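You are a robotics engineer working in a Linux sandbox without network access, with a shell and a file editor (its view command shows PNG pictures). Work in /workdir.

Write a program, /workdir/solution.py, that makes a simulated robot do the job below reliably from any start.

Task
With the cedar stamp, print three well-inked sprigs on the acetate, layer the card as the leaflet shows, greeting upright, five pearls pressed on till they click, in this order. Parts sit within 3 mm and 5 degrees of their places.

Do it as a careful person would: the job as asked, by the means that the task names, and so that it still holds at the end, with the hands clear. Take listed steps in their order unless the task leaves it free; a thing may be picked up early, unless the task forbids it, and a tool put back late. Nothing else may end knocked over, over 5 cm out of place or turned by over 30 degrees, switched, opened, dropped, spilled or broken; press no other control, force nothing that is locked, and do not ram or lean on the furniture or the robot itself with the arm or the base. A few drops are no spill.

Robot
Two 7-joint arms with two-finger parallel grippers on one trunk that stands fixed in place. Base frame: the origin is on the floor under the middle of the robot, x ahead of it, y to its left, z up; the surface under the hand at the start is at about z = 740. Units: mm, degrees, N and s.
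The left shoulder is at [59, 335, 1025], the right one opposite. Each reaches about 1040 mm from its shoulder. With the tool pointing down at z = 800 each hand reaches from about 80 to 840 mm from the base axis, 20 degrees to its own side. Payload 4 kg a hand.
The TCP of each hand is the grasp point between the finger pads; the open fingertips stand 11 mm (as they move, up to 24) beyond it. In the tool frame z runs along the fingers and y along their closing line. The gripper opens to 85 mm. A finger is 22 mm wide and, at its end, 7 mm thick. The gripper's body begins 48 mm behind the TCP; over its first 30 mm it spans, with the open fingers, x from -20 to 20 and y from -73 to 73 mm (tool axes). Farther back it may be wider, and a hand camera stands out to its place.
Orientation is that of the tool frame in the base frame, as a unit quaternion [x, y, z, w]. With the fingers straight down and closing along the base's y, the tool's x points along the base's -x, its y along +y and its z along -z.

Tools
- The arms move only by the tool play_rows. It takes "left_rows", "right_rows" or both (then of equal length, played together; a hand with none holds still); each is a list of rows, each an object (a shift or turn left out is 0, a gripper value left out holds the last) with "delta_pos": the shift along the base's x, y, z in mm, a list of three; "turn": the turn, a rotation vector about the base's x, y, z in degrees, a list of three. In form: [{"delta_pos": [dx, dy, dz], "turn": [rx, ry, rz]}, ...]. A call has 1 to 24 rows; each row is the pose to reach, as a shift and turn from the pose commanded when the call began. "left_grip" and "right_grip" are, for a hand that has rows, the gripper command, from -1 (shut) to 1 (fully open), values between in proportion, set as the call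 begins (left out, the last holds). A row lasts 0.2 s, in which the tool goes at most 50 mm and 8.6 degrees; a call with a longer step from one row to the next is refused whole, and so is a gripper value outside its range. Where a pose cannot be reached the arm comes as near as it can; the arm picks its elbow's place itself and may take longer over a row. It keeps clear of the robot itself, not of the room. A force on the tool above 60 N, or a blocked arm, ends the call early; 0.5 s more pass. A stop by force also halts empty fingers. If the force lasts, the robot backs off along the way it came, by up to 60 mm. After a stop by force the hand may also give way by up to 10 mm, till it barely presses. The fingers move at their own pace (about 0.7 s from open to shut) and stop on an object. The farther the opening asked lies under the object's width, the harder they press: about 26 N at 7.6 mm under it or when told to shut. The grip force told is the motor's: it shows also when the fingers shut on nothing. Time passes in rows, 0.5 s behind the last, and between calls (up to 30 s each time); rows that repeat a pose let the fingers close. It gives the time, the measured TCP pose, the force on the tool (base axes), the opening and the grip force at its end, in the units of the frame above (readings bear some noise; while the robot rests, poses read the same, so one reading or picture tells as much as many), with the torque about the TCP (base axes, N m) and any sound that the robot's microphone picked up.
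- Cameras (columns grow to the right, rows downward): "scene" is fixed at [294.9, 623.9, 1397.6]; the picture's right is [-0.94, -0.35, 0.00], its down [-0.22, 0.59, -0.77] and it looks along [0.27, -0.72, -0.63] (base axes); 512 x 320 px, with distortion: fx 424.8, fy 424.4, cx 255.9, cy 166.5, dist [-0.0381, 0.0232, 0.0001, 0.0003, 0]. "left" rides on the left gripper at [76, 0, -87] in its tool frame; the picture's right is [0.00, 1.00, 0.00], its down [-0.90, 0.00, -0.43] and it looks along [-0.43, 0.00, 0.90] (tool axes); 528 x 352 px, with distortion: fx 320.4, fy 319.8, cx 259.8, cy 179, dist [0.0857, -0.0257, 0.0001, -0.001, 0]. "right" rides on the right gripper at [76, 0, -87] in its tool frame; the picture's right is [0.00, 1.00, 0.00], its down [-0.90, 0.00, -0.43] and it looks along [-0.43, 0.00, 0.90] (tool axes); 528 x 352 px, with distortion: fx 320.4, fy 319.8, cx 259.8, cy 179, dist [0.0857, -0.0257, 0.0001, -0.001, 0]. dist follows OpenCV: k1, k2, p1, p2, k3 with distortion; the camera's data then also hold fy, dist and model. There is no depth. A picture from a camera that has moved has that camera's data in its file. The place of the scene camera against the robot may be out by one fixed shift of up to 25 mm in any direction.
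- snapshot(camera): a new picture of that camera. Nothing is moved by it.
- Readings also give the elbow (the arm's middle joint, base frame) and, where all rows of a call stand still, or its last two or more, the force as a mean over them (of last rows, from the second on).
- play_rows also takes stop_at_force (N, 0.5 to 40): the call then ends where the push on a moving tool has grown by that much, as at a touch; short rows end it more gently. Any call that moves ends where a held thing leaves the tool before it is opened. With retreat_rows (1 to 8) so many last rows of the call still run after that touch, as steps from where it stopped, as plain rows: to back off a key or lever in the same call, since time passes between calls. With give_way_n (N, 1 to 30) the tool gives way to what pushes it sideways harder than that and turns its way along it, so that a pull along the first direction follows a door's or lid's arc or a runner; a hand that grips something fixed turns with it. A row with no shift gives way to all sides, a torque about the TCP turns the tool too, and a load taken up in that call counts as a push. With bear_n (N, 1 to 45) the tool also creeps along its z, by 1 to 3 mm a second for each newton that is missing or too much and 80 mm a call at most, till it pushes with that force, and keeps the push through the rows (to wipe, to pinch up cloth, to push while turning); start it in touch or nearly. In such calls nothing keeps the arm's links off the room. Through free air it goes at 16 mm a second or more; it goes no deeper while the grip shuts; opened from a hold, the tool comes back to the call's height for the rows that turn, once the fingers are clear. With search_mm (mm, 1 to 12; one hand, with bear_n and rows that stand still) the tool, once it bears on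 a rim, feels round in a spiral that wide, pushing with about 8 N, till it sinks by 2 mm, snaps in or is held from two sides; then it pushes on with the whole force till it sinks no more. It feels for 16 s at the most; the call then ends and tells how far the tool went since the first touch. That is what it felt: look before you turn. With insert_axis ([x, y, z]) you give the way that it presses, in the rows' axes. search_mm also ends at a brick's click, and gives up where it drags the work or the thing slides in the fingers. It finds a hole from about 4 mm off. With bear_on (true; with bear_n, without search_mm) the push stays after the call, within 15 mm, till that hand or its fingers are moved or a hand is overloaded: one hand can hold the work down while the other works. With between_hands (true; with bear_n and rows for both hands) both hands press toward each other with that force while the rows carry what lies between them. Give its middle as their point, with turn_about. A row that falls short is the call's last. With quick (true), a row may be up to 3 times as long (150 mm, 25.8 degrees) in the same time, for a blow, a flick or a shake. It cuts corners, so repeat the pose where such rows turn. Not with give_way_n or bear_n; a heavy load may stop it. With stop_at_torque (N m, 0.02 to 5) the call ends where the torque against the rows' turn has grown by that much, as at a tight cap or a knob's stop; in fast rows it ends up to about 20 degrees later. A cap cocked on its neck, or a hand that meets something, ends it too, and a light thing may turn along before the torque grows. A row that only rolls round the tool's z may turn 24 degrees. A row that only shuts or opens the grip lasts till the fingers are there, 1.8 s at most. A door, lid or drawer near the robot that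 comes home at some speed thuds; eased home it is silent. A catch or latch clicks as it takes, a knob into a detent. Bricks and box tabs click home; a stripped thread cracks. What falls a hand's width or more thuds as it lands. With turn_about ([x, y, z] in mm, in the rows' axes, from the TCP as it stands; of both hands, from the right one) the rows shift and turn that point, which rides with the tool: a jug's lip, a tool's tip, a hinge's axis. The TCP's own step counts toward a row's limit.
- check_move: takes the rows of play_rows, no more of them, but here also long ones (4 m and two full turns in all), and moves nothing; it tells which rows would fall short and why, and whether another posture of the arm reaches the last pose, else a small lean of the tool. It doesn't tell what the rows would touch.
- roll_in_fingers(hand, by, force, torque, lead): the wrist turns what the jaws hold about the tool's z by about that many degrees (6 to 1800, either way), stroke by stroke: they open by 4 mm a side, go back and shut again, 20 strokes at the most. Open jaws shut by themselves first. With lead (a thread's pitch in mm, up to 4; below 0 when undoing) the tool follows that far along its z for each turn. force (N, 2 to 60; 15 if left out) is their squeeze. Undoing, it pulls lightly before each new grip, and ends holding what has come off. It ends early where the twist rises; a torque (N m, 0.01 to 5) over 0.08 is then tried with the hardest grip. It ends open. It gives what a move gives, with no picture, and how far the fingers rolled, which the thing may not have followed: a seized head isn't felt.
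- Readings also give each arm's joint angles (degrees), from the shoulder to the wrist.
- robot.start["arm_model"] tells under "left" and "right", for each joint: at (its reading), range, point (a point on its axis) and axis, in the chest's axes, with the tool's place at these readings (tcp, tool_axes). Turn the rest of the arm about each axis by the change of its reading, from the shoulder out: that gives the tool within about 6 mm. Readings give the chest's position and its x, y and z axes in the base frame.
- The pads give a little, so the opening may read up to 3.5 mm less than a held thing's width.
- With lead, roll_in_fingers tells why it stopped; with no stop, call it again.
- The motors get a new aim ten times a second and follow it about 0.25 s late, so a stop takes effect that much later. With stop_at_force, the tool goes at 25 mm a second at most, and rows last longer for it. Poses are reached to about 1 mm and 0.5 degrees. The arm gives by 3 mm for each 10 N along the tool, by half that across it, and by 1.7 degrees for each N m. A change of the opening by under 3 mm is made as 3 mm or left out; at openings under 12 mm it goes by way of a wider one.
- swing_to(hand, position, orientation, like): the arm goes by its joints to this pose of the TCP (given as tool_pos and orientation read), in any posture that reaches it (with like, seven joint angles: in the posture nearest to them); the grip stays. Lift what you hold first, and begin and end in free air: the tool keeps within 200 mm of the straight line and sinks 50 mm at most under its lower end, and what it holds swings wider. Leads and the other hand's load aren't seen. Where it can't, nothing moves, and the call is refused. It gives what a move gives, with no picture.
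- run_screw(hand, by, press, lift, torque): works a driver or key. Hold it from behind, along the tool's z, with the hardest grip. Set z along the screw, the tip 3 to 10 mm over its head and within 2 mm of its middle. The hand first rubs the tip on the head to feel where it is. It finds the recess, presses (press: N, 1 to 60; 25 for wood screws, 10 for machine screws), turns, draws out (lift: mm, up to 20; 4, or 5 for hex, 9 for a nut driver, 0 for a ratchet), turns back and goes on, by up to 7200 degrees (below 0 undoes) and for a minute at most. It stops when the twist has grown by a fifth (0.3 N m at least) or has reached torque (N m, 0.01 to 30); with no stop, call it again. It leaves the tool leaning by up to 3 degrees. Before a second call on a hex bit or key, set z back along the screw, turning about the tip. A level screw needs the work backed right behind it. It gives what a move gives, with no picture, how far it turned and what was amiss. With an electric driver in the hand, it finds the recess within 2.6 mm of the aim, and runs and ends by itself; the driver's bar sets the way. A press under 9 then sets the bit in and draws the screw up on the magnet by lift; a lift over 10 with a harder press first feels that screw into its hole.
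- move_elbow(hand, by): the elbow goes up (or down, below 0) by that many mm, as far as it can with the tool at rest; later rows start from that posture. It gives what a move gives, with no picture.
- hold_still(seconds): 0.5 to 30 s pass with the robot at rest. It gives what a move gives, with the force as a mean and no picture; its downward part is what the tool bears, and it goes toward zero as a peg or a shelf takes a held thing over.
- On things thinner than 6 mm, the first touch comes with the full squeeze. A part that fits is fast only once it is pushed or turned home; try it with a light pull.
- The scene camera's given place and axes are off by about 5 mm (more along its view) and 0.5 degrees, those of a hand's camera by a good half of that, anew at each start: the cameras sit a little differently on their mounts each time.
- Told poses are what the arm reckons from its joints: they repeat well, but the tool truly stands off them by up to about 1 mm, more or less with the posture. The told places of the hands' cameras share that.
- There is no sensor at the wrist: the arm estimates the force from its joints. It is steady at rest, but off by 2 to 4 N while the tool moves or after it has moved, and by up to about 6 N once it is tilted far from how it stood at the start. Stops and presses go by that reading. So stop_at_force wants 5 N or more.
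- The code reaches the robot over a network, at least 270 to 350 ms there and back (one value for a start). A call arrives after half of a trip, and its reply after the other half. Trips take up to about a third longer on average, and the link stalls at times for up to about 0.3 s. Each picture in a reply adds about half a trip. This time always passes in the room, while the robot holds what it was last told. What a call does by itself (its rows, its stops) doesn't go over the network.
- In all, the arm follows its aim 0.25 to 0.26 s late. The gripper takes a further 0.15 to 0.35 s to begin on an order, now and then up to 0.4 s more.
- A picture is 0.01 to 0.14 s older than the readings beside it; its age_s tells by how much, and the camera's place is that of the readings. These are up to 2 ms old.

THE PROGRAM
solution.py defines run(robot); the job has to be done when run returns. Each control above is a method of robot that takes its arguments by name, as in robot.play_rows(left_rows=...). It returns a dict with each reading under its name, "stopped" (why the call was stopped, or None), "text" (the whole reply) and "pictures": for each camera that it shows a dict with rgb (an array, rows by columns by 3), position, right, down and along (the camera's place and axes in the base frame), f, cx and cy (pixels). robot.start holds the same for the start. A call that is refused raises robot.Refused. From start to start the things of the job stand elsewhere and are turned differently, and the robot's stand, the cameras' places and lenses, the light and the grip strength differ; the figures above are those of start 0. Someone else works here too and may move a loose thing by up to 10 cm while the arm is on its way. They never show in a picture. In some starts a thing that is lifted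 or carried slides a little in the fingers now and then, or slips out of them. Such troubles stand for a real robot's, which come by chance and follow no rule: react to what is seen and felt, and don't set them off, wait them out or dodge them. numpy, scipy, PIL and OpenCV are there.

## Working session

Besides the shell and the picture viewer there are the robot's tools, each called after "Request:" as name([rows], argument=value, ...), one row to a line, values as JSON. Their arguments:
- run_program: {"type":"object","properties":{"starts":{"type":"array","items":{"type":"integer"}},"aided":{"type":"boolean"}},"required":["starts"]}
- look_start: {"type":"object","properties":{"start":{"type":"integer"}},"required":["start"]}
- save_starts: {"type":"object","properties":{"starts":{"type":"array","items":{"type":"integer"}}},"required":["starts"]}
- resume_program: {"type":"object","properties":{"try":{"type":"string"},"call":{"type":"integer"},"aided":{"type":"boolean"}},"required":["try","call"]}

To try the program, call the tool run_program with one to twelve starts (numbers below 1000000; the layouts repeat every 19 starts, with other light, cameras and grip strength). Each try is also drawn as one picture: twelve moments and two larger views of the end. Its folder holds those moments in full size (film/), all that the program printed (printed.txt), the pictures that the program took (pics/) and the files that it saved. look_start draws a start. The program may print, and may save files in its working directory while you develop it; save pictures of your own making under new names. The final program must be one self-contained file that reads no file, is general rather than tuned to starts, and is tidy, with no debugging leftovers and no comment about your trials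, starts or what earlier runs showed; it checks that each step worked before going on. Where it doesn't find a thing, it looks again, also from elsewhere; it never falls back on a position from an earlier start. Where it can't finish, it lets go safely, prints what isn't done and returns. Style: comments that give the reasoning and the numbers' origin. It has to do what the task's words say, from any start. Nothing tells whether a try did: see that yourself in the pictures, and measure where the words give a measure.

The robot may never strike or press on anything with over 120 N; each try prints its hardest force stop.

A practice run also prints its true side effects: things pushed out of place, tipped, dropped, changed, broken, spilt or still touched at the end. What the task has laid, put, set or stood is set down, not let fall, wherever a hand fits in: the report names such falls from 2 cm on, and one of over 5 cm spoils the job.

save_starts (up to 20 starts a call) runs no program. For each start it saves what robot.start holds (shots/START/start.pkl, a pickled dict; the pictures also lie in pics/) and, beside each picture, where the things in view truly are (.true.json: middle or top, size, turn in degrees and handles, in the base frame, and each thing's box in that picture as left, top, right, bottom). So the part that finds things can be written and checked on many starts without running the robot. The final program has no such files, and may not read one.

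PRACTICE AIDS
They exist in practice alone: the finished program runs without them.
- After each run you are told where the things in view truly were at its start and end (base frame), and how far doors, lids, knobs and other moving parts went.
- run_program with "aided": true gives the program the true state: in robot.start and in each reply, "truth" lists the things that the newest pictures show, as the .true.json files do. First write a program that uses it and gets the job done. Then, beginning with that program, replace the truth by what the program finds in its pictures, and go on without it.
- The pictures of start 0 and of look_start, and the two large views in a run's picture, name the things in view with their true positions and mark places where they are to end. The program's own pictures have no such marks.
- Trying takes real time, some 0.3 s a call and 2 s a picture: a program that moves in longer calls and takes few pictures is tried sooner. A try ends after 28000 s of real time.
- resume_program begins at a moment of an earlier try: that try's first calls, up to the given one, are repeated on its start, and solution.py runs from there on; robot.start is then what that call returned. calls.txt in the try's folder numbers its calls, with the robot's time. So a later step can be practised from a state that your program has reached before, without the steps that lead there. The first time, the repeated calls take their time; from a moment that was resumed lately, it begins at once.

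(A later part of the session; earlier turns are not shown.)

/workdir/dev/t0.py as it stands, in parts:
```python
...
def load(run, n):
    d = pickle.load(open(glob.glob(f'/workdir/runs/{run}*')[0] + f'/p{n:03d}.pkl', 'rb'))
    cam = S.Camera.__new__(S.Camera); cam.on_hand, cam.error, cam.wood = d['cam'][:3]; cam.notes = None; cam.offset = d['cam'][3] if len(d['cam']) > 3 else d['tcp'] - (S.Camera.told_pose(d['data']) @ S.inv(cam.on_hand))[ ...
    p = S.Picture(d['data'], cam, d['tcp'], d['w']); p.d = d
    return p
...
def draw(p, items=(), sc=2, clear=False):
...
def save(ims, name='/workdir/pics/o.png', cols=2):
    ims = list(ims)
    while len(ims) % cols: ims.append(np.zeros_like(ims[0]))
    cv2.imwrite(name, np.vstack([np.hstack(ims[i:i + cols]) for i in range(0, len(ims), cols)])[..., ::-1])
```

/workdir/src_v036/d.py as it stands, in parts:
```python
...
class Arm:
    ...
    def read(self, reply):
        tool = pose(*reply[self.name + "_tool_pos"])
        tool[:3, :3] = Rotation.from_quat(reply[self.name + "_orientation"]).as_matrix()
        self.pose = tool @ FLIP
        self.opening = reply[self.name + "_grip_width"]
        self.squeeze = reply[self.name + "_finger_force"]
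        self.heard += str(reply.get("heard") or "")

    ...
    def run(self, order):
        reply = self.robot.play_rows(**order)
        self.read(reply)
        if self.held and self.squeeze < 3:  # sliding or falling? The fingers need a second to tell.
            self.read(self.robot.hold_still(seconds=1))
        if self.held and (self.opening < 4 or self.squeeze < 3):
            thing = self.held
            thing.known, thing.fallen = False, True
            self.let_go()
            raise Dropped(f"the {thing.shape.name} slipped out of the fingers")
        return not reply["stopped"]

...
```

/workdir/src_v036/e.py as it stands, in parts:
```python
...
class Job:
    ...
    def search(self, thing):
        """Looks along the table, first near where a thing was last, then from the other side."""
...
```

View /workdir/runs/037_start32/film.png

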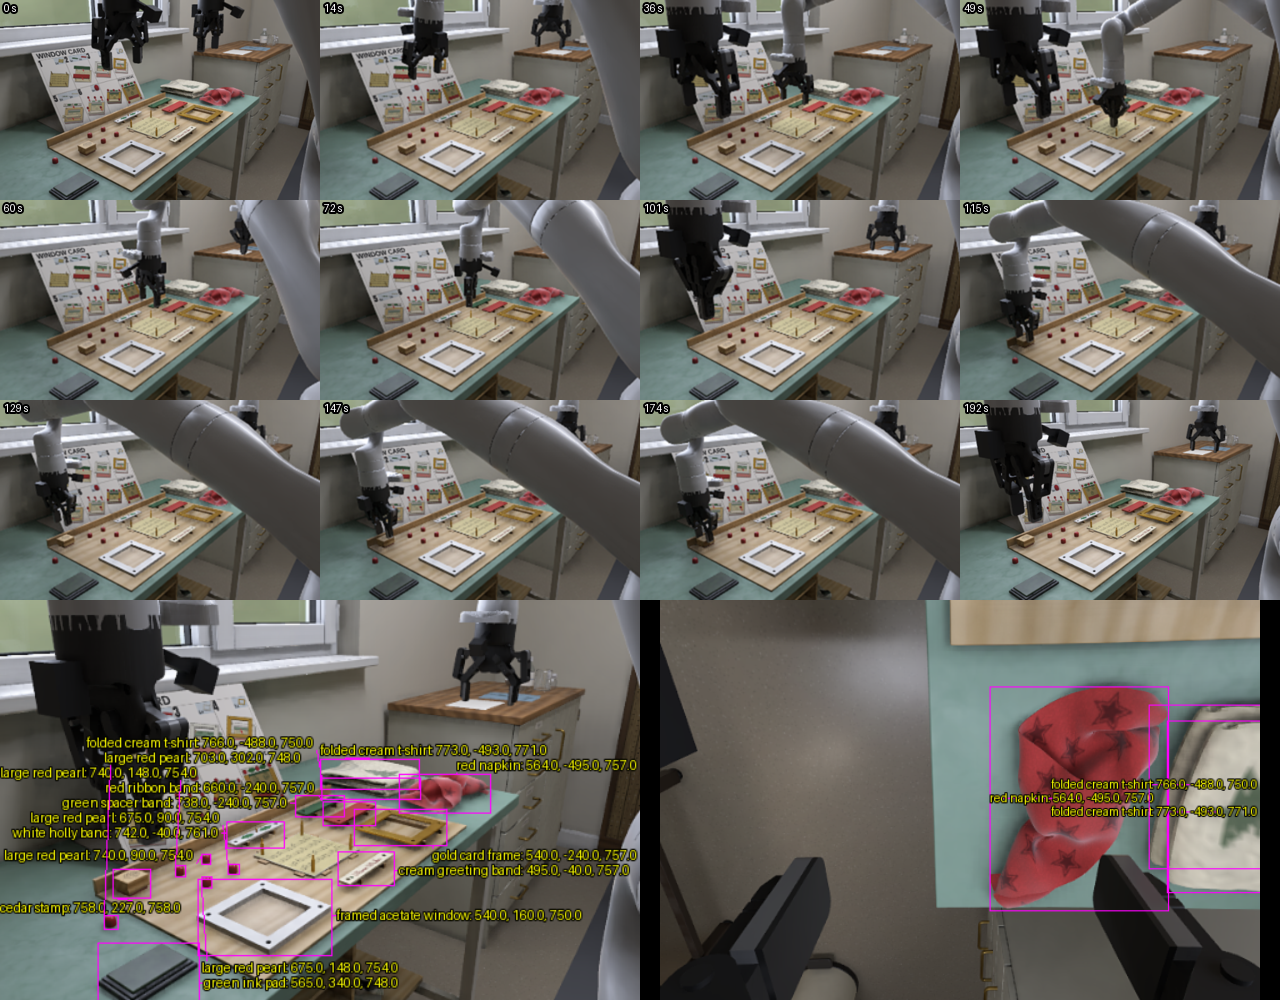

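```bash
cd /workdir; grep -A8 '^\[45 ' runs/037_start32/dev.log | cut -c1-200 | head -14; echo; echo ==== 40; sed -n '/^\[360 /,/^\[432 /p' runs/037_start40/dev.log | cut -c1-210
```

```text
[45 t108] look 15 left
[45 t108] spot stamp True [758.05 228.08 769.41 -84.97  -0.11   0.01] m0.88 s0.88 TRUE [758.0, 227.0, 758.0] y4.0 t0 z[746.0, 770.0]
[46 t111]   . l 12 {'stop_at_force': 6} [758.0, 228.1, 799.3] F [-1.2, -0.7, -2.1] w 41.1 0.1 J7 77.2 
[47 t111] look 16 left
[47 t111] look_closer stamp True [758.03 228.41 769.15 -85.25   0.     0.  ] m1.00 s1.00 TRUE [758.0, 227.0, 758.0] y4.0 t0 z[746.0, 770.0]
[48 t115]   . l 13 {'stop_at_force': 6} [758.8, 229.2, 786.8] F [-1.0, -2.2, 0.4] w 41.1 0.1 J7 77.7 ["stopped in row 13 (left hand): the force on the tool changed by as much as was asked; the command
[48 t115] close_on => False
[49 t117]   . l 4  [757.9, 228.9, 841.7] F [0.5, 0.6, -0.9] w 41.1 0.2 J7 77.5 
[50 t118]   . l 1 {'left_grip': -0.03529411764705881} [758.1, 230.0, 836.0] F [-1.4, 0.6, -1.1] w 41.1 0.0 J7 79.3 
[51 t118] look 17 left

==== 40
[360 t660]   . l 4  [674.2, 58.8, 841.5] F [0.3, -0.4, -0.2] w 25.5 0.0 J7 131.1 
[361 t661]   . l 1  [675.2, 57.9, 851.2] F [0.3, -1.3, 0.6] w 25.5 0.0 J7 131.3 
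[362 t667]   . l 22 {'left_grip': -0.3411764705882353} [729.4, 211.6, 830.5] F [0.7, -0.7, 1.8] w 28.5 0.0 J7 -3.3 
[363 t669]   . l 5 {'left_grip': -0.3411764705882353} [739.7, 246.6, 827.2] F [0.9, -1.4, 0.9] w 28.5 0.0 J7 -33.8 
[364 t669] look 71 left
[364 t669] spot pearl True [739.81 247.12 761.67  -0.     0.     0.01] m1.00 s1.00 TRUE [740.0, 248.0, 754.0] y0.0 t0 z[746.0, 762.0]
[365 t673]   . l 12 {'stop_at_force': 6} [739.4, 247.8, 791.4] F [-0.3, -2.7, 1.4] w 28.5 0.0 J7 -33.9 
[366 t673] look 72 left
[366 t673] look_closer pearl True [740.03 247.32 761.62  -0.     0.     0.  ] m1.00 s1.00 TRUE [740.0, 248.0, 754.0] y0.0 t0 z[746.0, 762.0]
[367 t675]   . l 1 {'stop_at_force': 6} [740.1, 246.8, 789.9] F [-0.2, -1.5, 0.9] w 28.5 0.0 J7 -33.9 
[368 t678]   . l 13 {'stop_at_force': 6} [740.6, 246.8, 771.3] F [-0.1, -1.7, 0.5] w 28.5 0.1 J7 -33.8 
[369 t680]   . l 1 {'left_grip': -1.0} [740.6, 246.8, 771.3] F [-0.1, -1.7, 0.6] w 15.5 21.9 J7 -33.8 
[369 t680] close_on => True
[370 t681]   . l 3  [740.7, 247.3, 784.2] F [1.4, -0.7, 0.3] w 15.5 22.0 J7 -33.8 
[370 t681] pick pearl left cost 0.1 open 28 hold [  0.27  -0.74  -9.68 149.98   0.22  -0.06] sq 22.0 goal [ 676.03  114.27  789.35 -165.32]
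[371 t683]   . l 2  [740.5, 247.2, 818.9] F [0.1, -1.8, 1.1] w 15.5 21.9 J7 -34.1 
[372 t688]   . l 22  [678.4, 120.1, 819.4] F [1.2, -1.4, 2.0] w 12.0 16.9 J7 99.1 
[373 t689]   . l 1  [674.8, 114.7, 819.6] F [-0.1, -0.1, 1.7] w 12.0 17.2 J7 105.3 
[373 t689] press_pearl => False
[374 t694]   . l 22  [738.0, 241.4, 819.0] F [1.3, -0.7, 1.0] w 12.0 17.1 J7 -27.6 
[375 t696]   . l 1  [740.2, 245.7, 818.9] F [-0.9, -0.8, -0.1] w 12.0 16.9 J7 -34.2 
[376 t697]   . l 1  [741.4, 247.8, 786.0] F [-0.8, -1.2, 0.9] w 12.0 16.8 J7 -33.6 
[377 t702]   . l 22 {'stop_at_force': 6} [740.7, 247.2, 769.0] F [0.8, -0.2, 3.3] w 12.0 16.8 J7 -33.8 ["stopped in row 22 (left hand): the force on the tool changed by as much as was asked; the commanded pose 
[378 t704]   . l 1 {'left_grip': -0.3411764705882353} [740.7, 246.8, 769.4] F [0.3, -1.0, 3.0] w 27.5 0.1 J7 -33.8 
[379 t705]   . l 4  [740.4, 247.2, 824.0] F [1.6, -1.4, 0.8] w 27.5 0.1 J7 -34.1 
[379 t705] put_down PUT DOWN [740.03 247.32 761.62  -0.     0.     0.  ]
[380 t706]   . l 1  [740.2, 246.6, 844.6] F [1.4, -1.0, 0.4] w 27.5 0.2 J7 -34.3 
[381 t711]   . l 17 {'left_grip': 1.0} [619.8, 279.9, 927.4] F [0.1, -0.6, 1.0] w 85.2 0.1 J7 75.5 
[382 t711] look 73 left
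[382 t711] spot pearl True [759.1  269.71 750.85 148.23 -90.   179.  ] m0.54 s1.00 TRUE [765.0, 266.0, 754.0] y-32.0 t90 z[744.0, 764.0]
[382 t711] search SEARCHED pearl
[383 t716]   . l 8 {'left_grip': -0.5058823529411764} [762.7, 265.9, 824.5] F [0.1, -1.1, 2.0] w 20.8 0.0 J7 26.9 
[384 t717]   . l 1 {'left_grip': -0.5058823529411764} [764.2, 267.2, 823.8] F [1.0, -1.3, 1.9] w 21.2 0.0 J7 27.1 
[385 t717] look 74 left
[385 t717] spot pearl True [ 756.77  269.64  751.18  147.84  -89.99 -179.56] m0.46 s1.00 TRUE [765.0, 266.0, 754.0] y-32.0 t90 z[744.0, 764.0]
[386 t722]   . l 12 {'stop_at_force': 6} [761.5, 267.1, 786.8] F [0.1, -1.3, 1.8] w 20.8 0.0 J7 26.4 
[387 t722] look 75 left
[387 t722] look_closer pearl True [ 756.38  269.98  749.94  146.37  -89.99 -178.4 ] m0.93 s1.00 TRUE [765.0, 266.0, 754.0] y-32.0 t90 z[744.0, 764.0]
[388 t724]   . l 1 {'stop_at_force': 6} [760.5, 266.5, 789.9] F [0.3, -0.7, 1.3] w 21.2 0.0 J7 26.0 
[389 t727]   . l 13 {'stop_at_force': 6} [761.1, 267.6, 770.6] F [-0.2, -0.6, 1.8] w 21.2 0.2 J7 26.3 
[390 t728]   . l 1 {'left_grip': -1.0} [761.1, 267.6, 770.7] F [-0.2, -1.2, 1.9] w 15.2 21.7 J7 26.3 
[390 t728] close_on => True
[391 t730]   . l 3  [761.1, 268.0, 782.7] F [0.0, -0.4, 1.1] w 15.2 22.4 J7 26.3 
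[391 t730] pick pearl left cost 3.5 open 21 hold [   6.67    0.49  -20.35 -179.28  -86.09   -0.81] sq 22.4 goal [528.6  259.31 753.7   -0.23]
[392 t732]   . l 2  [760.9, 267.4, 829.5] F [-0.8, -0.2, 1.3] w 15.2 22.1 J7 26.3 
[393 t734]   . l 7  [533.7, 260.6, 831.1] F [0.8, -1.2, 1.5] w 15.2 21.5 J7 -6.8 
[394 t736]   . l 2  [535.0, 259.1, 788.7] F [-0.9, -0.8, 0.5] w 15.2 22.3 J7 -7.4 
[395 t742]   . l 22 {'stop_at_force': 6} [533.7, 260.0, 770.9] F [-1.3, -1.1, 2.1] w 15.2 21.9 J7 -6.6 ["stopped in row 22 (left hand): the force on the tool changed by as much as was asked; the commanded pose 
[396 t743]   . l 1 {'left_grip': -0.3411764705882353} [533.7, 260.0, 770.9] F [-1.1, -1.0, 1.7] w 28.5 0.1 J7 -6.6 
[397 t745]   . l 4  [533.5, 259.9, 825.7] F [1.8, -0.9, 1.0] w 28.5 0.0 J7 -6.8 
[397 t745] put_down PUT DOWN [528.6  259.31 753.7   -0.23 -90.     0.  ]
[398 t746]   . l 1  [533.3, 260.4, 846.1] F [1.5, -1.1, 0.3] w 28.5 0.1 J7 -6.9 
[399 t749]   . l 12 {'left_grip': 1.0} [619.6, 278.8, 925.7] F [0.9, -1.3, 0.6] w 85.2 0.0 J7 74.4 
[400 t749] look 76 left
[400 t749] spot pearl True [ 529.55  260.21  752.18 -177.23  -90.    177.46] m0.62 s0.44 TRUE [538.0, 260.0, 754.0] y-1.0 t90 z[744.0, 764.0]
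[400 t749] search SEARCHED pearl
[401 t754]   . l 6  [449.2, 409.8, 999.7] F [0.3, -1.6, 1.1] w 85.2 0.1 J7 94.6 
[402 t760]   . r 20 {'right_grip': -0.3411764705882353} [532.7, 260.0, 825.9] F [0.8, 0.7, -0.2] w 28.0 0.1 J7 113.4 
[403 t760] look 77 right
[403 t760] spot pearl True [533.18 259.47 750.76 -16.35 -90.    16.83] m0.44 s0.56 TRUE [538.0, 260.0, 754.0] y-1.0 t90 z[744.0, 764.0]
[404 t766]   . r 13 {'stop_at_force': 6} [535.2, 259.0, 788.8] F [0.1, 0.7, 0.5] w 28.0 0.1 J7 112.1 
[405 t766] look 78 right
[405 t766] look_closer pearl True [531.92 259.55 752.35 -22.33 -90.    22.54] m0.98 s1.00 TRUE [538.0, 260.0, 754.0] y-1.0 t90 z[744.0, 764.0]
[406 t770]   . r 12 {'stop_at_force': 6} [535.4, 259.3, 772.7] F [1.0, 0.8, -0.4] w 28.0 0.0 J7 111.5 
[407 t772]   . r 1 {'right_grip': -1.0} [535.5, 259.7, 772.8] F [1.4, -0.8, 1.9] w 15.5 21.5 J7 111.5 
[407 t772] close_on => True
[408 t774]   . r 3  [534.4, 260.7, 783.5] F [0.1, 0.0, -0.2] w 15.2 21.7 J7 112.1 
[408 t774] pick pearl right cost 4.4 open 28 hold [-10.41  -0.17 -17.96   0.27 -69.85  -0.17] sq 21.7 goal [539.6  259.26 761.7  179.77]
[409 t774]   . r 1  [535.1, 259.1, 810.4] F [0.7, -1.9, -1.8] w 15.2 21.7 J7 113.3 
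[410 t780]   . r 22  [520.3, 260.3, 812.4] F [0.8, -0.4, 1.0] w 15.2 21.6 J7 -60.2 
[411 t781]   . r 3  [519.4, 259.6, 811.5] F [-1.4, 0.0, -0.1] w 15.2 21.8 J7 -81.1 
[412 t782]   . r 1  [518.9, 258.7, 777.4] F [-1.0, -1.3, 0.7] w 15.2 21.1 J7 -83.9 
[413 t786]   . r 22 {'stop_at_force': 6} [519.0, 259.0, 768.7] F [-1.8, -1.1, 0.9] w 15.2 21.8 J7 -84.7 ["stopped in row 15 (right hand): the force on the tool changed by as much as was asked; the commanded pos
[414 t788]   . r 1 {'right_grip': -0.3411764705882353} [519.0, 259.0, 768.8] F [-2.3, -1.4, -0.1] w 27.5 0.0 J7 -84.1 
[415 t789]   . r 4  [518.7, 259.2, 824.3] F [-0.1, 0.4, 0.9] w 27.5 0.1 J7 -80.6 
[415 t789] put_down PUT DOWN [539.6  259.26 761.7  179.77 -15.     0.  ]
[416 t790]   . r 1  [518.8, 259.4, 844.3] F [-1.3, -0.4, 0.8] w 27.5 0.1 J7 -79.3 
[417 t796]   . r 16  [450.6, -409.7, 1000.5] F [0.8, 0.4, -0.1] w 27.5 0.1 J7 91.5 
[418 t798]   . l 7 {'left_grip': 1.0} [620.0, 279.2, 926.0] F [1.4, -0.4, 2.4] w 85.2 0.2 J7 74.4 
[419 t798] look 79 left
[419 t798] spot pearl True [ 533.24  259.21  761.68 -180.      0.      0.  ] m0.65 s0.42 TRUE [534.0, 259.0, 754.0] y106.0 t0 z[746.0, 762.0]
[419 t798] search SEARCHED pearl
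[420 t802]   . l 4 {'left_grip': -0.3411764705882353} [532.6, 259.4, 826.5] F [1.2, -1.8, 1.0] w 28.0 0.1 J7 42.2 
[421 t802] look 80 left
[421 t802] spot pearl True [ 533.26  258.82  761.65 -180.      0.      0.01] m0.98 s1.00 TRUE [534.0, 259.0, 754.0] y106.0 t0 z[746.0, 762.0]
[422 t806]   . l 12 {'stop_at_force': 6} [533.9, 258.6, 790.9] F [0.1, -1.6, 0.9] w 28.0 0.0 J7 41.0 
[423 t806] look 81 left
[423 t806] look_closer pearl True [533.13 258.76 761.58 180.     0.     0.  ] m0.93 s1.00 TRUE [534.0, 259.0, 754.0] y106.0 t0 z[746.0, 762.0]
[424 t808]   . l 1 {'stop_at_force': 6} [533.1, 258.2, 790.2] F [0.8, -1.2, 1.2] w 28.0 0.1 J7 40.9 
[425 t811]   . l 13 {'stop_at_force': 6} [533.4, 259.2, 772.0] F [0.4, -1.4, 1.1] w 28.0 0.0 J7 40.5 
[426 t813]   . l 1 {'left_grip': -1.0} [533.3, 259.2, 771.9] F [0.6, -1.2, 1.1] w 15.5 22.3 J7 40.5 
[426 t813] close_on => True
[427 t814]   . l 3  [533.8, 259.5, 784.1] F [0.7, -0.9, -0.1] w 15.5 21.7 J7 40.8 
[427 t814] pick pearl left cost 0.1 open 28 hold [ -0.27   0.38 -10.32  59.9   -0.1   -0.06] sq 21.7 goal [676.03 114.27 789.35 104.68]
[428 t816]   . l 2  [532.8, 259.1, 819.9] F [-0.5, -1.4, 0.6] w 15.5 21.8 J7 41.5 
[429 t819]   . l 11  [677.1, 114.4, 819.5] F [0.7, -2.9, 0.6] w 15.5 22.1 J7 102.6 
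[430 t819] look 82 left
[430 t819] measure_hold pearl True [  0.72  -0.1  -10.29  59.9   -0.1   -0.07] m1.00 s0.40 n304 at [676.56 114.66 808.96 104.98] TRUE [677.0, 115.0, 802.0] y30.0 t1 z[794.0, 811.0]
[430 t819] track_card True [619.84  58.37 750.32  -0.37   0.     0.  ] m0.45 s0.23 TRUE [621.0, 59.0, 764.0] y0.0 t0 z[746.0, 782.0]
[431 t821]   . l 3 {'stop_at_force': 6} [675.3, 113.7, 813.5] F [1.2, -1.3, 0.8] w 15.5 22.2 J7 102.6 
[432 t826]   . l 20 {'stop_at_force': 6} [676.3, 113.8, 800.1] F [0.1, -0.1, 4.1] w 15.5 22.6 J7 102.3 
```

```bash
cd /workdir; echo ==== 41; sed -n '/^\[255 /,/^\[300 /p' runs/037_start41/dev.log | cut -c1-210; echo === 39;  sed -n '/^\[112 /,/^\[128 /p' runs/037_start39/dev.log | cut -c1-210
```

```text
==== 41
[255 t468]   . l 1  [565.1, 61.7, 812.5] F [2.8, 1.0, 1.5] w 20.4 22.9 J7 53.1 
[256 t468] look 49 left
[256 t468] measure_hold gold frame True [  0.36 -57.24 -22.92 -89.85   1.95   0.62] m0.79 s0.49 n164 at [622.56  61.44 790.75  -0.51] TRUE [623.0, 61.0, 791.0] y0.0 t1 z[789.0, 794.0]
[256 t468] track_card True [621.13  60.76 750.54  -0.53  -0.01   0.  ] m0.43 s0.35 TRUE [621.0, 61.0, 764.0] y0.0 t0 z[746.0, 782.0]
[257 t470]   . l 1 {'stop_at_force': 6} [562.1, 61.4, 811.2] F [1.5, 0.3, 1.2] w 20.4 23.2 J7 52.5 
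[258 t471]   . l 1 {'stop_at_force': 6} [563.3, 60.9, 809.2] F [1.1, 0.4, 0.9] w 20.4 23.2 J7 52.5 
[259 t472]   . l 1 {'stop_at_force': 6} [563.3, 60.7, 811.0] F [2.0, 0.2, 0.9] w 20.4 23.1 J7 52.5 
[260 t475]   . l 11 {'stop_at_force': 6} [562.8, 61.8, 801.1] F [2.6, 0.0, 0.2] w 20.4 23.5 J7 52.2 
[261 t476]   . l 1 {'stop_at_force': 6} [562.9, 61.8, 801.3] F [2.6, 0.0, 0.1] w 20.4 23.2 J7 52.2 
[262 t477]   . l 1 {'stop_at_force': 6} [562.8, 61.3, 800.3] F [2.6, -0.4, -0.5] w 20.4 22.9 J7 52.3 
[263 t480]   . l 8 {'stop_at_force': 6} [563.2, 60.9, 794.4] F [2.1, 0.8, -0.7] w 20.4 22.8 J7 52.0 
[264 t480] look 50 left
[264 t480] measure_hold gold frame True [  0.26 -57.31 -23.2  -90.03   2.22   0.57] m0.80 s0.50 n165 at [621.18  60.19 773.63  -0.82] TRUE [621.0, 60.0, 775.0] y-1.0 t2 z[770.0, 779.0]
[264 t480] hangs_level => True
[265 t482]   . l 7 {'stop_at_force': 6} [563.2, 60.8, 789.4] F [1.9, -0.6, 1.9] w 20.4 22.8 J7 51.7 
[265 t482] thread => True
[266 t484]   . l 1 {'left_grip': -0.30823529411764705} [564.0, 61.2, 787.9] F [1.6, 0.1, -0.4] w 29.6 0.1 J7 52.2 
[267 t485]   . l 2  [563.4, 60.7, 815.2] F [2.4, -0.4, -1.4] w 29.6 0.0 J7 52.4 
[268 t485] look 51 left
[269 t487]   . l 2  [563.6, 61.4, 843.1] F [1.9, -0.6, -0.4] w 29.6 0.0 J7 52.9 
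[270 t487] look 52 left
[270 t487] track_card True [621.25  60.61 750.39  -0.54  -0.01   0.02] m0.46 s0.41 TRUE [621.0, 61.0, 764.0] y0.0 t0 z[746.0, 782.0]
[270 t487] look_closer gold frame False [621.24  60.61 768.39  -0.54  -0.01   0.02] m0.57 s0.83 TRUE [621.0, 60.0, 772.0] y-1.0 t4 z[765.0, 779.0]
[270 t487] is_seated gold frame False [-0.  0.  0.  0.  0. -0.] m0.57 s0.83 TRUE [621.0, 60.0, 772.0] y-1.0 t4 z[765.0, 779.0]
[271 t489]   . l 1  [563.7, 61.2, 845.2] F [2.1, -0.3, -0.8] w 29.6 0.0 J7 52.9 
[272 t490]   . l 3 {'left_grip': 1.0} [619.3, 60.8, 926.1] F [0.9, 0.3, -0.1] w 85.2 0.1 J7 58.0 
[273 t490] look 53 left
[273 t490] spot gold frame True [621.58  60.4  772.36  -0.84  -3.96   0.06] m0.50 s1.00 TRUE [621.0, 60.0, 772.0] y-1.0 t4 z[765.0, 779.0]
[273 t490] search SEARCHED gold frame
[274 t498]   . l 22 {'left_grip': -0.24117647058823533} [673.2, 58.8, 856.2] F [1.8, 2.0, -0.9] w 32.0 0.1 J7 -90.5 
[275 t499]   . l 2 {'left_grip': -0.24117647058823533} [677.0, 59.5, 851.0] F [3.2, -0.2, 0.1] w 32.0 0.1 J7 -103.5 
[276 t499] look 54 left
[276 t499] spot gold frame True [620.84  60.35 772.35  -0.96  -4.21  -0.01] m0.98 s0.85 TRUE [621.0, 60.0, 772.0] y-1.0 t4 z[765.0, 779.0]
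[277 t504]   . l 14 {'stop_at_force': 6} [677.1, 59.6, 812.2] F [0.2, 0.5, -0.2] w 32.0 0.0 J7 -103.7 
[278 t504] look 55 left
[278 t504] look_closer gold frame True [620.89  60.28 772.33  -0.98  -4.15  -0.17] m0.97 s0.75 TRUE [621.0, 60.0, 772.0] y-1.0 t4 z[765.0, 779.0]
[279 t506]   . l 3 {'stop_at_force': 6} [676.6, 59.5, 805.8] F [0.9, 0.2, 0.4] w 32.0 0.1 J7 -102.7 
[280 t508]   . l 7 {'stop_at_force': 6} [676.8, 59.5, 795.2] F [1.5, 0.1, 0.5] w 32.0 0.2 J7 -102.6 
[281 t509]   . l 1 {'left_grip': -0.6547357926221336} [676.5, 59.4, 796.7] F [1.3, 0.2, 1.8] w 20.4 22.7 J7 -103.2 
[281 t509] close_on => True
[282 t511]   . l 3  [676.9, 59.4, 808.5] F [2.1, -0.5, -0.3] w 20.4 22.8 J7 -103.3 
[282 t511] pick gold frame left cost 0.0 open 32.25 hold [ -0.29 -57.26 -20.22  89.74   0.07   0.11] sq 22.8 goal [621.24  60.61 768.39  -0.54]
[283 t512]   . l 1  [676.7, 59.7, 813.3] F [2.7, 1.2, -0.2] w 20.4 22.2 J7 -103.3 
[284 t513]   . l 1  [678.8, 60.6, 813.5] F [3.0, 1.4, -0.1] w 20.4 22.4 J7 -104.5 
[285 t514]   . l 1  [678.2, 58.7, 812.8] F [2.7, 1.5, 0.3] w 20.4 22.2 J7 -104.6 
[286 t514] look 56 left
[286 t514] measure_hold gold frame True [ -0.01 -57.14 -20.12  89.61   0.21   0.02] m0.91 s0.47 n184 at [621.1   59.37 792.77  -0.65] TRUE [621.0, 59.0, 792.0] y0.0 t0 z[789.0, 794.0]
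[286 t514] track_card True [620.96  60.87 750.32  -0.64   0.02  -0.  ] m0.42 s0.35 TRUE [621.0, 61.0, 764.0] y0.0 t0 z[746.0, 782.0]
[287 t516]   . l 2 {'stop_at_force': 6} [678.7, 61.7, 808.6] F [2.7, 0.7, 0.6] w 20.4 22.2 J7 -104.3 
[288 t517]   . l 1 {'stop_at_force': 6} [677.3, 60.0, 809.8] F [2.1, 1.1, 0.0] w 20.4 22.3 J7 -104.5 
[289 t520]   . l 10 {'stop_at_force': 6} [678.8, 61.5, 799.5] F [1.9, 1.1, 0.0] w 20.4 22.1 J7 -104.1 
[290 t520]   . l 1 {'stop_at_force': 6} [677.7, 61.2, 799.8] F [2.4, 1.2, 0.3] w 20.4 22.5 J7 -104.2 
[291 t522]   . l 1 {'stop_at_force': 6} [678.2, 60.4, 800.8] F [1.7, 1.0, 0.3] w 20.4 22.7 J7 -103.9 
[292 t522]   . l 1 {'stop_at_force': 6} [678.3, 60.3, 799.9] F [1.6, 0.9, 0.5] w 20.4 22.5 J7 -104.2 
[293 t525]   . l 8 {'stop_at_force': 6} [678.1, 60.7, 793.7] F [1.7, 1.3, -0.3] w 20.4 22.9 J7 -104.1 
[294 t525] look 57 left
[294 t525] measure_hold gold frame True [ -0.11 -57.08 -20.16  89.61   0.2   -0.09] m0.90 s0.47 n185 at [620.9   61.56 773.86  -0.69] TRUE [621.0, 61.0, 773.0] y0.0 t0 z[771.0, 776.0]
[294 t525] hangs_level => True
[295 t528]   . l 8 {'stop_at_force': 6} [678.2, 60.7, 788.2] F [0.6, 2.0, 1.5] w 20.4 22.7 J7 -104.0 
[295 t528] thread => True
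[296 t529]   . l 1 {'left_grip': -0.30823529411764705} [678.1, 60.9, 786.8] F [1.4, 2.2, -0.7] w 29.6 0.1 J7 -104.0 
[297 t530]   . l 2  [677.4, 60.9, 814.9] F [2.4, 0.3, -1.2] w 29.6 0.0 J7 -104.4 
[298 t530] look 58 left
[299 t532]   . l 2  [677.8, 61.2, 842.2] F [2.9, 1.8, -1.2] w 29.6 0.1 J7 -104.8 
[300 t532] look 59 left
=== 39
[112 t220]   . l 2  [563.6, 300.0, 791.9] F [-0.5, -0.5, 0.3] w 35.9 27.3 J7 89.5 
[113 t222]   . l 2  [565.3, 298.7, 798.9] F [-1.8, -0.4, 0.5] w 35.9 27.3 J7 89.3 
[113 t222] ink => True
[114 t223]   . l 1  [564.7, 298.9, 806.2] F [-0.9, -0.4, 0.5] w 35.9 27.6 J7 89.3 
[115 t226]   . l 13  [527.9, 110.8, 806.0] F [-1.6, 0.7, 0.9] w 35.9 27.1 J7 -3.6 
[116 t227]   . l 1  [526.6, 110.8, 797.6] F [-0.8, 1.0, 0.8] w 35.9 27.4 J7 -3.8 
[117 t227] look 23 left
[117 t227] measure_hold stamp True [   0.69   -0.02  -10.77 -179.09    0.01    0.09] m1.00 s1.00 n129 at [525.65 110.59 786.72   0.4 ] TRUE [527.0, 110.0, 776.0] y89.0 t0 z[764.0, 789.0]
[117 t227] spot acetate window True [540.1  110.14 754.49   0.02  -0.02  -0.1 ] m1.00 s0.68 TRUE [540.0, 110.0, 750.0] y0.0 t0 z[746.0, 755.0]
[117 t227] look_past_stamp acetate window moved 0.60
[118 t230]   . l 4 {'stop_at_force': 6} [527.4, 109.9, 786.6] F [-1.4, 0.8, 1.0] w 35.9 27.4 J7 -2.9 
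[119 t230] look 24 left
[119 t230] measure_hold stamp True [   0.71   -0.03  -10.79 -179.09    0.04    0.08] m1.00 s1.00 n130 at [526.72 109.72 776.06  -0.12] TRUE [528.0, 110.0, 766.0] y89.0 t0 z[753.0, 778.0]
[119 t230] spot acetate window True [540.21 110.06 754.5    0.02  -0.02   0.01] m1.00 s0.67 TRUE [540.0, 110.0, 750.0] y0.0 t0 z[746.0, 755.0]
[119 t230] look_past_stamp acetate window moved 0.14
[120 t233]   . l 15 {'stop_at_force': 6} [528.6, 110.2, 780.6] F [-1.8, 1.3, 0.2] w 35.9 27.2 J7 -2.8 ["stopped in row 12 (left hand): the force on the tool changed by as much as was asked; the commanded pose n
[121 t239]   . l 23 {'bear_n': 16} [528.8, 110.1, 780.1] F [-6.5, 3.2, 15.1] w 35.9 27.2 J7 -2.9 
[122 t241]   . l 6  [528.4, 110.1, 793.7] F [-1.3, 1.1, 0.4] w 35.9 28.3 J7 -3.5 
[123 t242]   . l 3  [529.2, 109.6, 802.3] F [-1.4, 0.7, 0.1] w 35.9 27.6 J7 -3.9 
[123 t242] press_sprig => True
[124 t244]   . l 1  [528.7, 110.2, 806.6] F [-1.6, 0.1, 0.6] w 35.9 27.3 J7 -4.1 
[125 t246]   . l 6  [565.9, 290.7, 806.5] F [-1.7, 1.0, 0.5] w 35.9 27.7 J7 16.2 
[126 t246] look 25 left
[126 t246] measure_hold stamp True [   0.28   -0.02  -15.24 -179.11    1.09    0.21] m1.00 s1.00 n131 at [564.71 290.64 791.45  -0.13] TRUE [566.0, 291.0, 781.0] y89.0 t1 z[768.0, 793.0]
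[126 t246] look_past_stamp ink pad moved inf
[126 t246] ink => False
[127 t247]   . l 1  [565.1, 290.7, 811.0] F [-2.4, 0.6, 0.2] w 35.9 27.5 J7 15.8 
[128 t251]   . l 12  [669.7, 166.8, 810.8] F [-1.6, 0.1, 0.8] w 35.9 27.5 J7 77.6 
```

```bash
cd /workdir; for d in runs/*; do if [ -f $d/dev.log ] && ! grep -q FORCED $d/dev.log && grep -q 'the pearls' $d/printed.txt 2>/dev/null; then echo "$d $(grep -c '^done' $d/printed.txt) | $(grep -v '^done' $d/printed.txt | grep -v -i 'warning\|r = g' | sed 's/slipped out of the fingers//; s/not done.*//' | tr '\n' ';' | cut -c1-150)"; fi; done
```

```text
runs/013_start0 7 | the left arm cannot get to [734.  38. 829.];the left arm cannot get to [718. 302. 825.];2 of the pearls are not on; ;
runs/016_start0 7 | a pearl does not click onto its pin;1 of the pearls are not on; ;
runs/016_start1 5 | the holly band could not be gripped; ;
runs/016_start2 0 | the stamp could not be brought to print; ;
runs/016_start3 0 | the stamp could not be brought to print; ;
runs/019_start1 8 | 
runs/019_start2 5 | the holly band could not be gripped; ;
runs/019_start3 8 | 
runs/019_start4 8 | 
runs/020_start2 7 | the left arm cannot get to [676.   6. 855.];1 of the pearls are not on; ;
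runs/020_start5 8 | 
runs/020_start6 7 | the green band ;the pearl ;the pearl could not be gripped;1 of the pearls are not on; ;
runs/020_start7 8 | 
runs/020_start8 8 | 
runs/020_start9 8 | 
runs/022_start3 0 | the left arm cannot get to [564. 237. 810.]; ;
runs/025_start10 0 | the stamp ;the left arm cannot get to [670. 215. 846.]; ;
runs/026_start12 7 | the pearl is nowhere to be seen;1 of the pearls are not on; ;
runs/026_start13 8 | 
runs/026_start14 8 | 
runs/026_start15 8 | 
runs/026_start16 8 | 
runs/026_start17 8 | 
runs/029_start15 8 | 
runs/029_start2 8 | 
runs/029_start21 8 | 
runs/029_start4 8 | 
runs/032_start22 6 | the greeting band ;the greeting band could not be gripped; ;
runs/032_start23 8 | 
runs/032_start24 8 | 
runs/032_start25 8 | the stamp ;
runs/032_start26 8 | the gold frame ;
runs/032_start27 8 | 
runs/032_start28 8 | 
runs/032_start29 8 | the stamp ;the pearl ;
runs/037_start30 8 | 
runs/037_start31 8 | 
runs/037_start32 0 | the stamp could not be gripped; ;
runs/037_start33 8 | 
runs/037_start34 8 | the pearl ;
runs/037_start35 8 | 
runs/037_start36 8 | the stamp ;the green band ;the green band ;
runs/037_start37 8 | 
runs/037_start38 8 | the pearl ;
runs/037_start39 8 | 
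runs/037_start40 8 | 
runs/037_start41 8 | 
```

```bash
cd /workdir; cat dev/t0.py dev/t2.py; ls dev; python - <<'E'
import pickle
s=pickle.load(open('shots/0/start.pkl','rb'))
import numpy as np
m=s['arm_model']['left']
for k in m: print(k, np.round(np.array(m[k],float),1).tolist())
E
```

```text
import sys, pickle, types, glob, numpy as np, cv2
np.set_printoptions(suppress=True, precision=2, linewidth=200)
S = types.ModuleType('S'); sys.modules['S'] = S
exec(compile(''.join(open(f).read() for f in sorted(glob.glob('/workdir/src/[a-g].py'))), 'S', 'exec'), S.__dict__)
SH = {s.name: s for s in vars(S).values() if isinstance(s, S.Slab)}
def load(run, n):
    d = pickle.load(open(glob.glob(f'/workdir/runs/{run}*')[0] + f'/p{n:03d}.pkl', 'rb'))
    cam = S.Camera.__new__(S.Camera); cam.on_hand, cam.error, cam.wood = d['cam'][:3]; cam.notes = None; cam.offset = d['cam'][3] if len(d['cam']) > 3 else d['tcp'] - (S.Camera.told_pose(d['data']) @ S.inv(cam.on_hand))[:3, 3]
    p = S.Picture(d['data'], cam, d['tcp'], d['w']); p.d = d
    return p
def v(T): return np.r_[T[:3, 3], S.Rotation.from_matrix(T[:3, :3]).as_euler('ZYX', degrees=True)]
def draw(p, items=(), sc=2, clear=False):
    im = cv2.resize(p.d['data']['rgb'], None, fx=sc, fy=sc, interpolation=cv2.INTER_CUBIC).copy()
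    if clear:
        m = cv2.resize(p.clear, None, fx=sc, fy=sc, interpolation=cv2.INTER_NEAREST) == 0
        im[m] = im[m] * 0.6 + np.array([0, 0, 90])
    for shape, T, col in items:
        o = shape.outline(S.carry(S.inv(T), p.eye[:3, 3]))
        for q in p.project(S.carry(T, o[:, 0])): cv2.circle(im, tuple(np.round((q + .5) * sc - .5).astype(int).tolist()), 1, col, -1)
    return im
def save(ims, name='/workdir/pics/o.png', cols=2):
    ims = list(ims)
    while len(ims) % cols: ims.append(np.zeros_like(ims[0]))
    cv2.imwrite(name, np.vstack([np.hstack(ims[i:i + cols]) for i in range(0, len(ims), cols)])[..., ::-1])
from t0 import *
import time,re,glob
def job_from(p):
    start=pickle.load(open('/workdir/shots/2/start.pkl','rb'))
    class R: pass
    r=R(); r.start=start; r.Refused=KeyError
    J=S.Job(r); J.things=[S.Thing(SH[n],T,k,f) for n,T,k,f in p.d['things']]; J.card=J.things[0]; J.board=S.shifted(S.levelled(J.card.frame),z=-5)
    return J
if __name__=='__main__':
  for run in ('028_start2','026_start12','026_start15','028_start4','026_start17'):
    L=[l for l in open(f'/workdir/runs/{run}/dev.log') if '  . ' not in l]
    for k,l in enumerate(L):
        if '] pick ' in l or ('plan holly' in l and run=='028_start2' and 't615' in l):
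            n=int(re.search(r'look (\d+)',[x for x in (L[:k] if 'pick' in l else L[:k+2]) if '] look ' in x][-1])[1])
            p=load(run,n); J=job_from(p)
            name=re.search(r'(?:pick|plan) (.*?) (left|right)',l)[1]
            th=min([t for t in J.things if t.shape.name==name],key=lambda t:S.gap(t.frame,p.hand)[0])
            if th.shape.holes:
                x,lev=[(x,lev) for s,x,lev in S.LAYERS if s is th.shape][0]; ch=[[J.card.frame@S.pose(x,0,lev+th.shape.thick)]]
            elif name=='pearl': ch=S.any_turn(J.card.frame@S.pose(56,56,39))
            else: ch=[[th.frame]]
            t0=time.time(); pl=J.plan(th,ch); 
            s=f'{run} {name} {v(th.frame)[:4]} {pl.cost:.1f} {pl.arm and pl.arm.name} {pl.opening} {v(pl.grip) if pl.arm else 0} {time.time()-t0:.2f}s'
            if pl.cost>8:
                t0=time.time(); pl=J.plan(th,[[S.pose(540,J.card.frame[1,3]+200,750,y)] for y in (0,180)],True); s+=f'\n      -> {pl.cost:.1f} {pl.arm.name} {pl.opening} {v(pl.grip)} {time.time()-t0:.2f}s'
            if run in ('028_start2','026_start12') or pl.cost>3 or 'holly' in name: print(s)
col.py
e1.py
e2.py
e3.py
e4.py
e5.py
hook.py
leaf.py
lib0.py
m1.py
m2.py
m3.py
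mont.py
sub.py
summ.py
t0.py
t1.py
t2.py
t3.py
t4.py
t5.py
t6.py
t7.py
t8.py
t9.py
t_a.py
t_dim.py
t_z.py
u1.py
u2.py
u3.py
u4.py
u5.py
v0.py
x_carry.py
x_drop.py
x_grip.py
x_ink.py
x_noise.py
x_pearl.py
x_resume.py
x_settle.py
x_stamp.py
z1.py
z2.py
at [-13.5, 19.1, -33.7, 81.4, 10.6, 82.5, 159.9]
range [[-175.0, 175.0], [-126.0, 126.0], [-175.0, 175.0], [2.0, 145.0], [-175.0, 175.0], [-117.0, 117.0], [-175.0, 175.0]]
point [[60.0, 330.0, -128.4], [58.7, 335.2, 0.0], [124.3, 357.5, 198.8], [189.3, 367.7, 398.7], [381.5, 290.8, 373.1], [480.1, 254.6, 359.5], [480.6, 254.5, 192.1]]
axis [[0.0, 0.0, -1.0], [-0.2, 1.0, 0.0], [0.3, 0.1, 0.9], [0.3, 0.9, -0.2], [0.9, -0.3, -0.1], [0.3, 0.9, 0.0], [0.0, 0.0, -1.0]]
slides [0.0, 0.0, 0.0, 0.0, 0.0, 0.0, 0.0]
tcp [481.0, 254.5, 50.0]
tool_axes [[-1.0, 0.0, -0.0], [0.0, 1.0, 0.0], [0.0, 0.0, -1.0]]
```

```bash
cd /workdir; for s in 0 1 3 6 9; do echo "=== $s"; cat runs/036_start$s/printed.txt | grep -v '^done' | tail -2; grep -v '  \. ' runs/036_start$s/dev.log | tac | sed '/FORCED/q' | tac | grep -v '] look ' | cut -c1-200 | head -14; ls runs/036_start$s/job*; done
```

```text
=== 0
the holly band slipped out of the fingers
the holly band is nowhere to be seen; not done: the holly band, the greeting band, the pearls
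[242 t425] FORCED DROP holly band 0.89 [682.58 -90.34 795.07  -0.08   0.     0.  ]
[318 t656] END cpu 63.917272817
runs/036_start0/job0071.pkl
runs/036_start0/job0113.pkl
runs/036_start0/job0158.pkl
runs/036_start0/job0201.pkl
runs/036_start0/job0246.pkl
=== 1
the greeting band slipped out of the fingers
the greeting band is nowhere to be seen; not done: the greeting band, the pearls
[410 t698] FORCED DROP greeting band 0.73 [545.   -90.51 794.55   0.56   0.08  -0.08]
[484 t985] END cpu 141.596628546
runs/036_start1/job0069.pkl
runs/036_start1/job0146.pkl
runs/036_start1/job0192.pkl
runs/036_start1/job0237.pkl
runs/036_start1/job0275.pkl
runs/036_start1/job0334.pkl
runs/036_start1/job0414.pkl
=== 3
the green band slipped out of the fingers
the green band is nowhere to be seen; not done: the green band, the red band, the acetate window, the gold frame, the holly band, the greeting band, the pearls
[68 t156] FORCED DROP green band 0.71 [691.04   2.25 794.7   -0.06  -0.     0.16]
[141 t344] END cpu 29.181697603
runs/036_start3/job0072.pkl
=== 6
the green band slipped out of the fingers
the green band lies out of reach; not done: the green band, the red band, the acetate window, the gold frame, the holly band, the greeting band, the pearls
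[67 t146] FORCED DROP green band 0.74 [690.09 -43.84 795.42  -0.22   0.    -0.  ]
[78 t171] spot green band True [691.59 -45.69 768.77   4.65  25.9    9.71] m0.61 s0.63 TRUE [691.0, -44.0, 758.0] y-2.0 t46 z[746.0, 771.0]
[78 t171] search SEARCHED green band
[80 t174] spot green band True [692.76 -43.48 761.74  -3.02  37.27  -3.25] m0.57 s0.83 TRUE [691.0, -44.0, 758.0] y-2.0 t46 z[746.0, 771.0]
[82 t181] END cpu 12.863972249
runs/036_start6/job0071.pkl
=== 9
the holly band slipped out of the fingers
the holly band is nowhere to be seen; not done: the holly band, the greeting band, the pearls
[253 t441] FORCED DROP holly band 0.74 [694.1  -91.3  795.53  -1.02  -0.52   0.09]
[326 t659] END cpu 70.620606721
runs/036_start9/job0069.pkl
runs/036_start9/job0107.pkl
runs/036_start9/job0150.pkl
runs/036_start9/job0210.pkl
runs/036_start9/job0257.pkl
```

```bash
cd /workdir/dev; cat > w1.py <<'E'
from t0 import *
import re
ims=[]
for s,call in ((0,246),(1,414),(3,72),(6,71),(9,257)):
    L=open(f'/workdir/runs/036_start{s}/dev.log').read().split('\n')
    looks=[(int(re.match(r'\[(\d+)',l)[1]),int(re.search(r'look (\d+)',l)[1])) for l in L if '] look ' in l]
    ns=[n for c,n in looks if c>call]
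    p=load(f'036_start{s}',ns[0]); print(s,ns[:12])
    for t in p.d['truth']:
        if t['tilt']>3: print('   ',t['name'],t['centre'],t['yaw'],t['tilt'],t['foot_top_z'])
    ims.append(draw(p,sc=1.2))
save(ims,cols=2)
E
python w1.py
```

```text
0 [53, 54, 55, 56, 57, 58, 59, 60, 61, 62, 63, 64]
    white holly band [717.0, -91.0, 751.0] -91.0 142 [740.0, 763.0]
1 [85, 86, 87, 88, 89, 90, 91, 92, 93, 94, 95, 96]
    cream greeting band [526.0, -91.0, 748.0] -90.0 180 [746.0, 750.0]
3 [17, 18, 19, 20, 21, 22, 23, 24, 25, 26, 27, 28]
    green spacer band [691.0, 2.0, 759.0] -92.0 46 [746.0, 771.0]
6 [18, 19, 20]
    green spacer band [691.0, -44.0, 758.0] -92.0 46 [746.0, 771.0]Traceback (most recent call last):
  File "/workdir/dev/w1.py", line 10, in <module>
    if t['tilt']>3: print('   ',t['name'],t['centre'],t['yaw'],t['tilt'],t['foot_top_z'])
       ~^^^^^^^^
KeyError: 'tilt'
```

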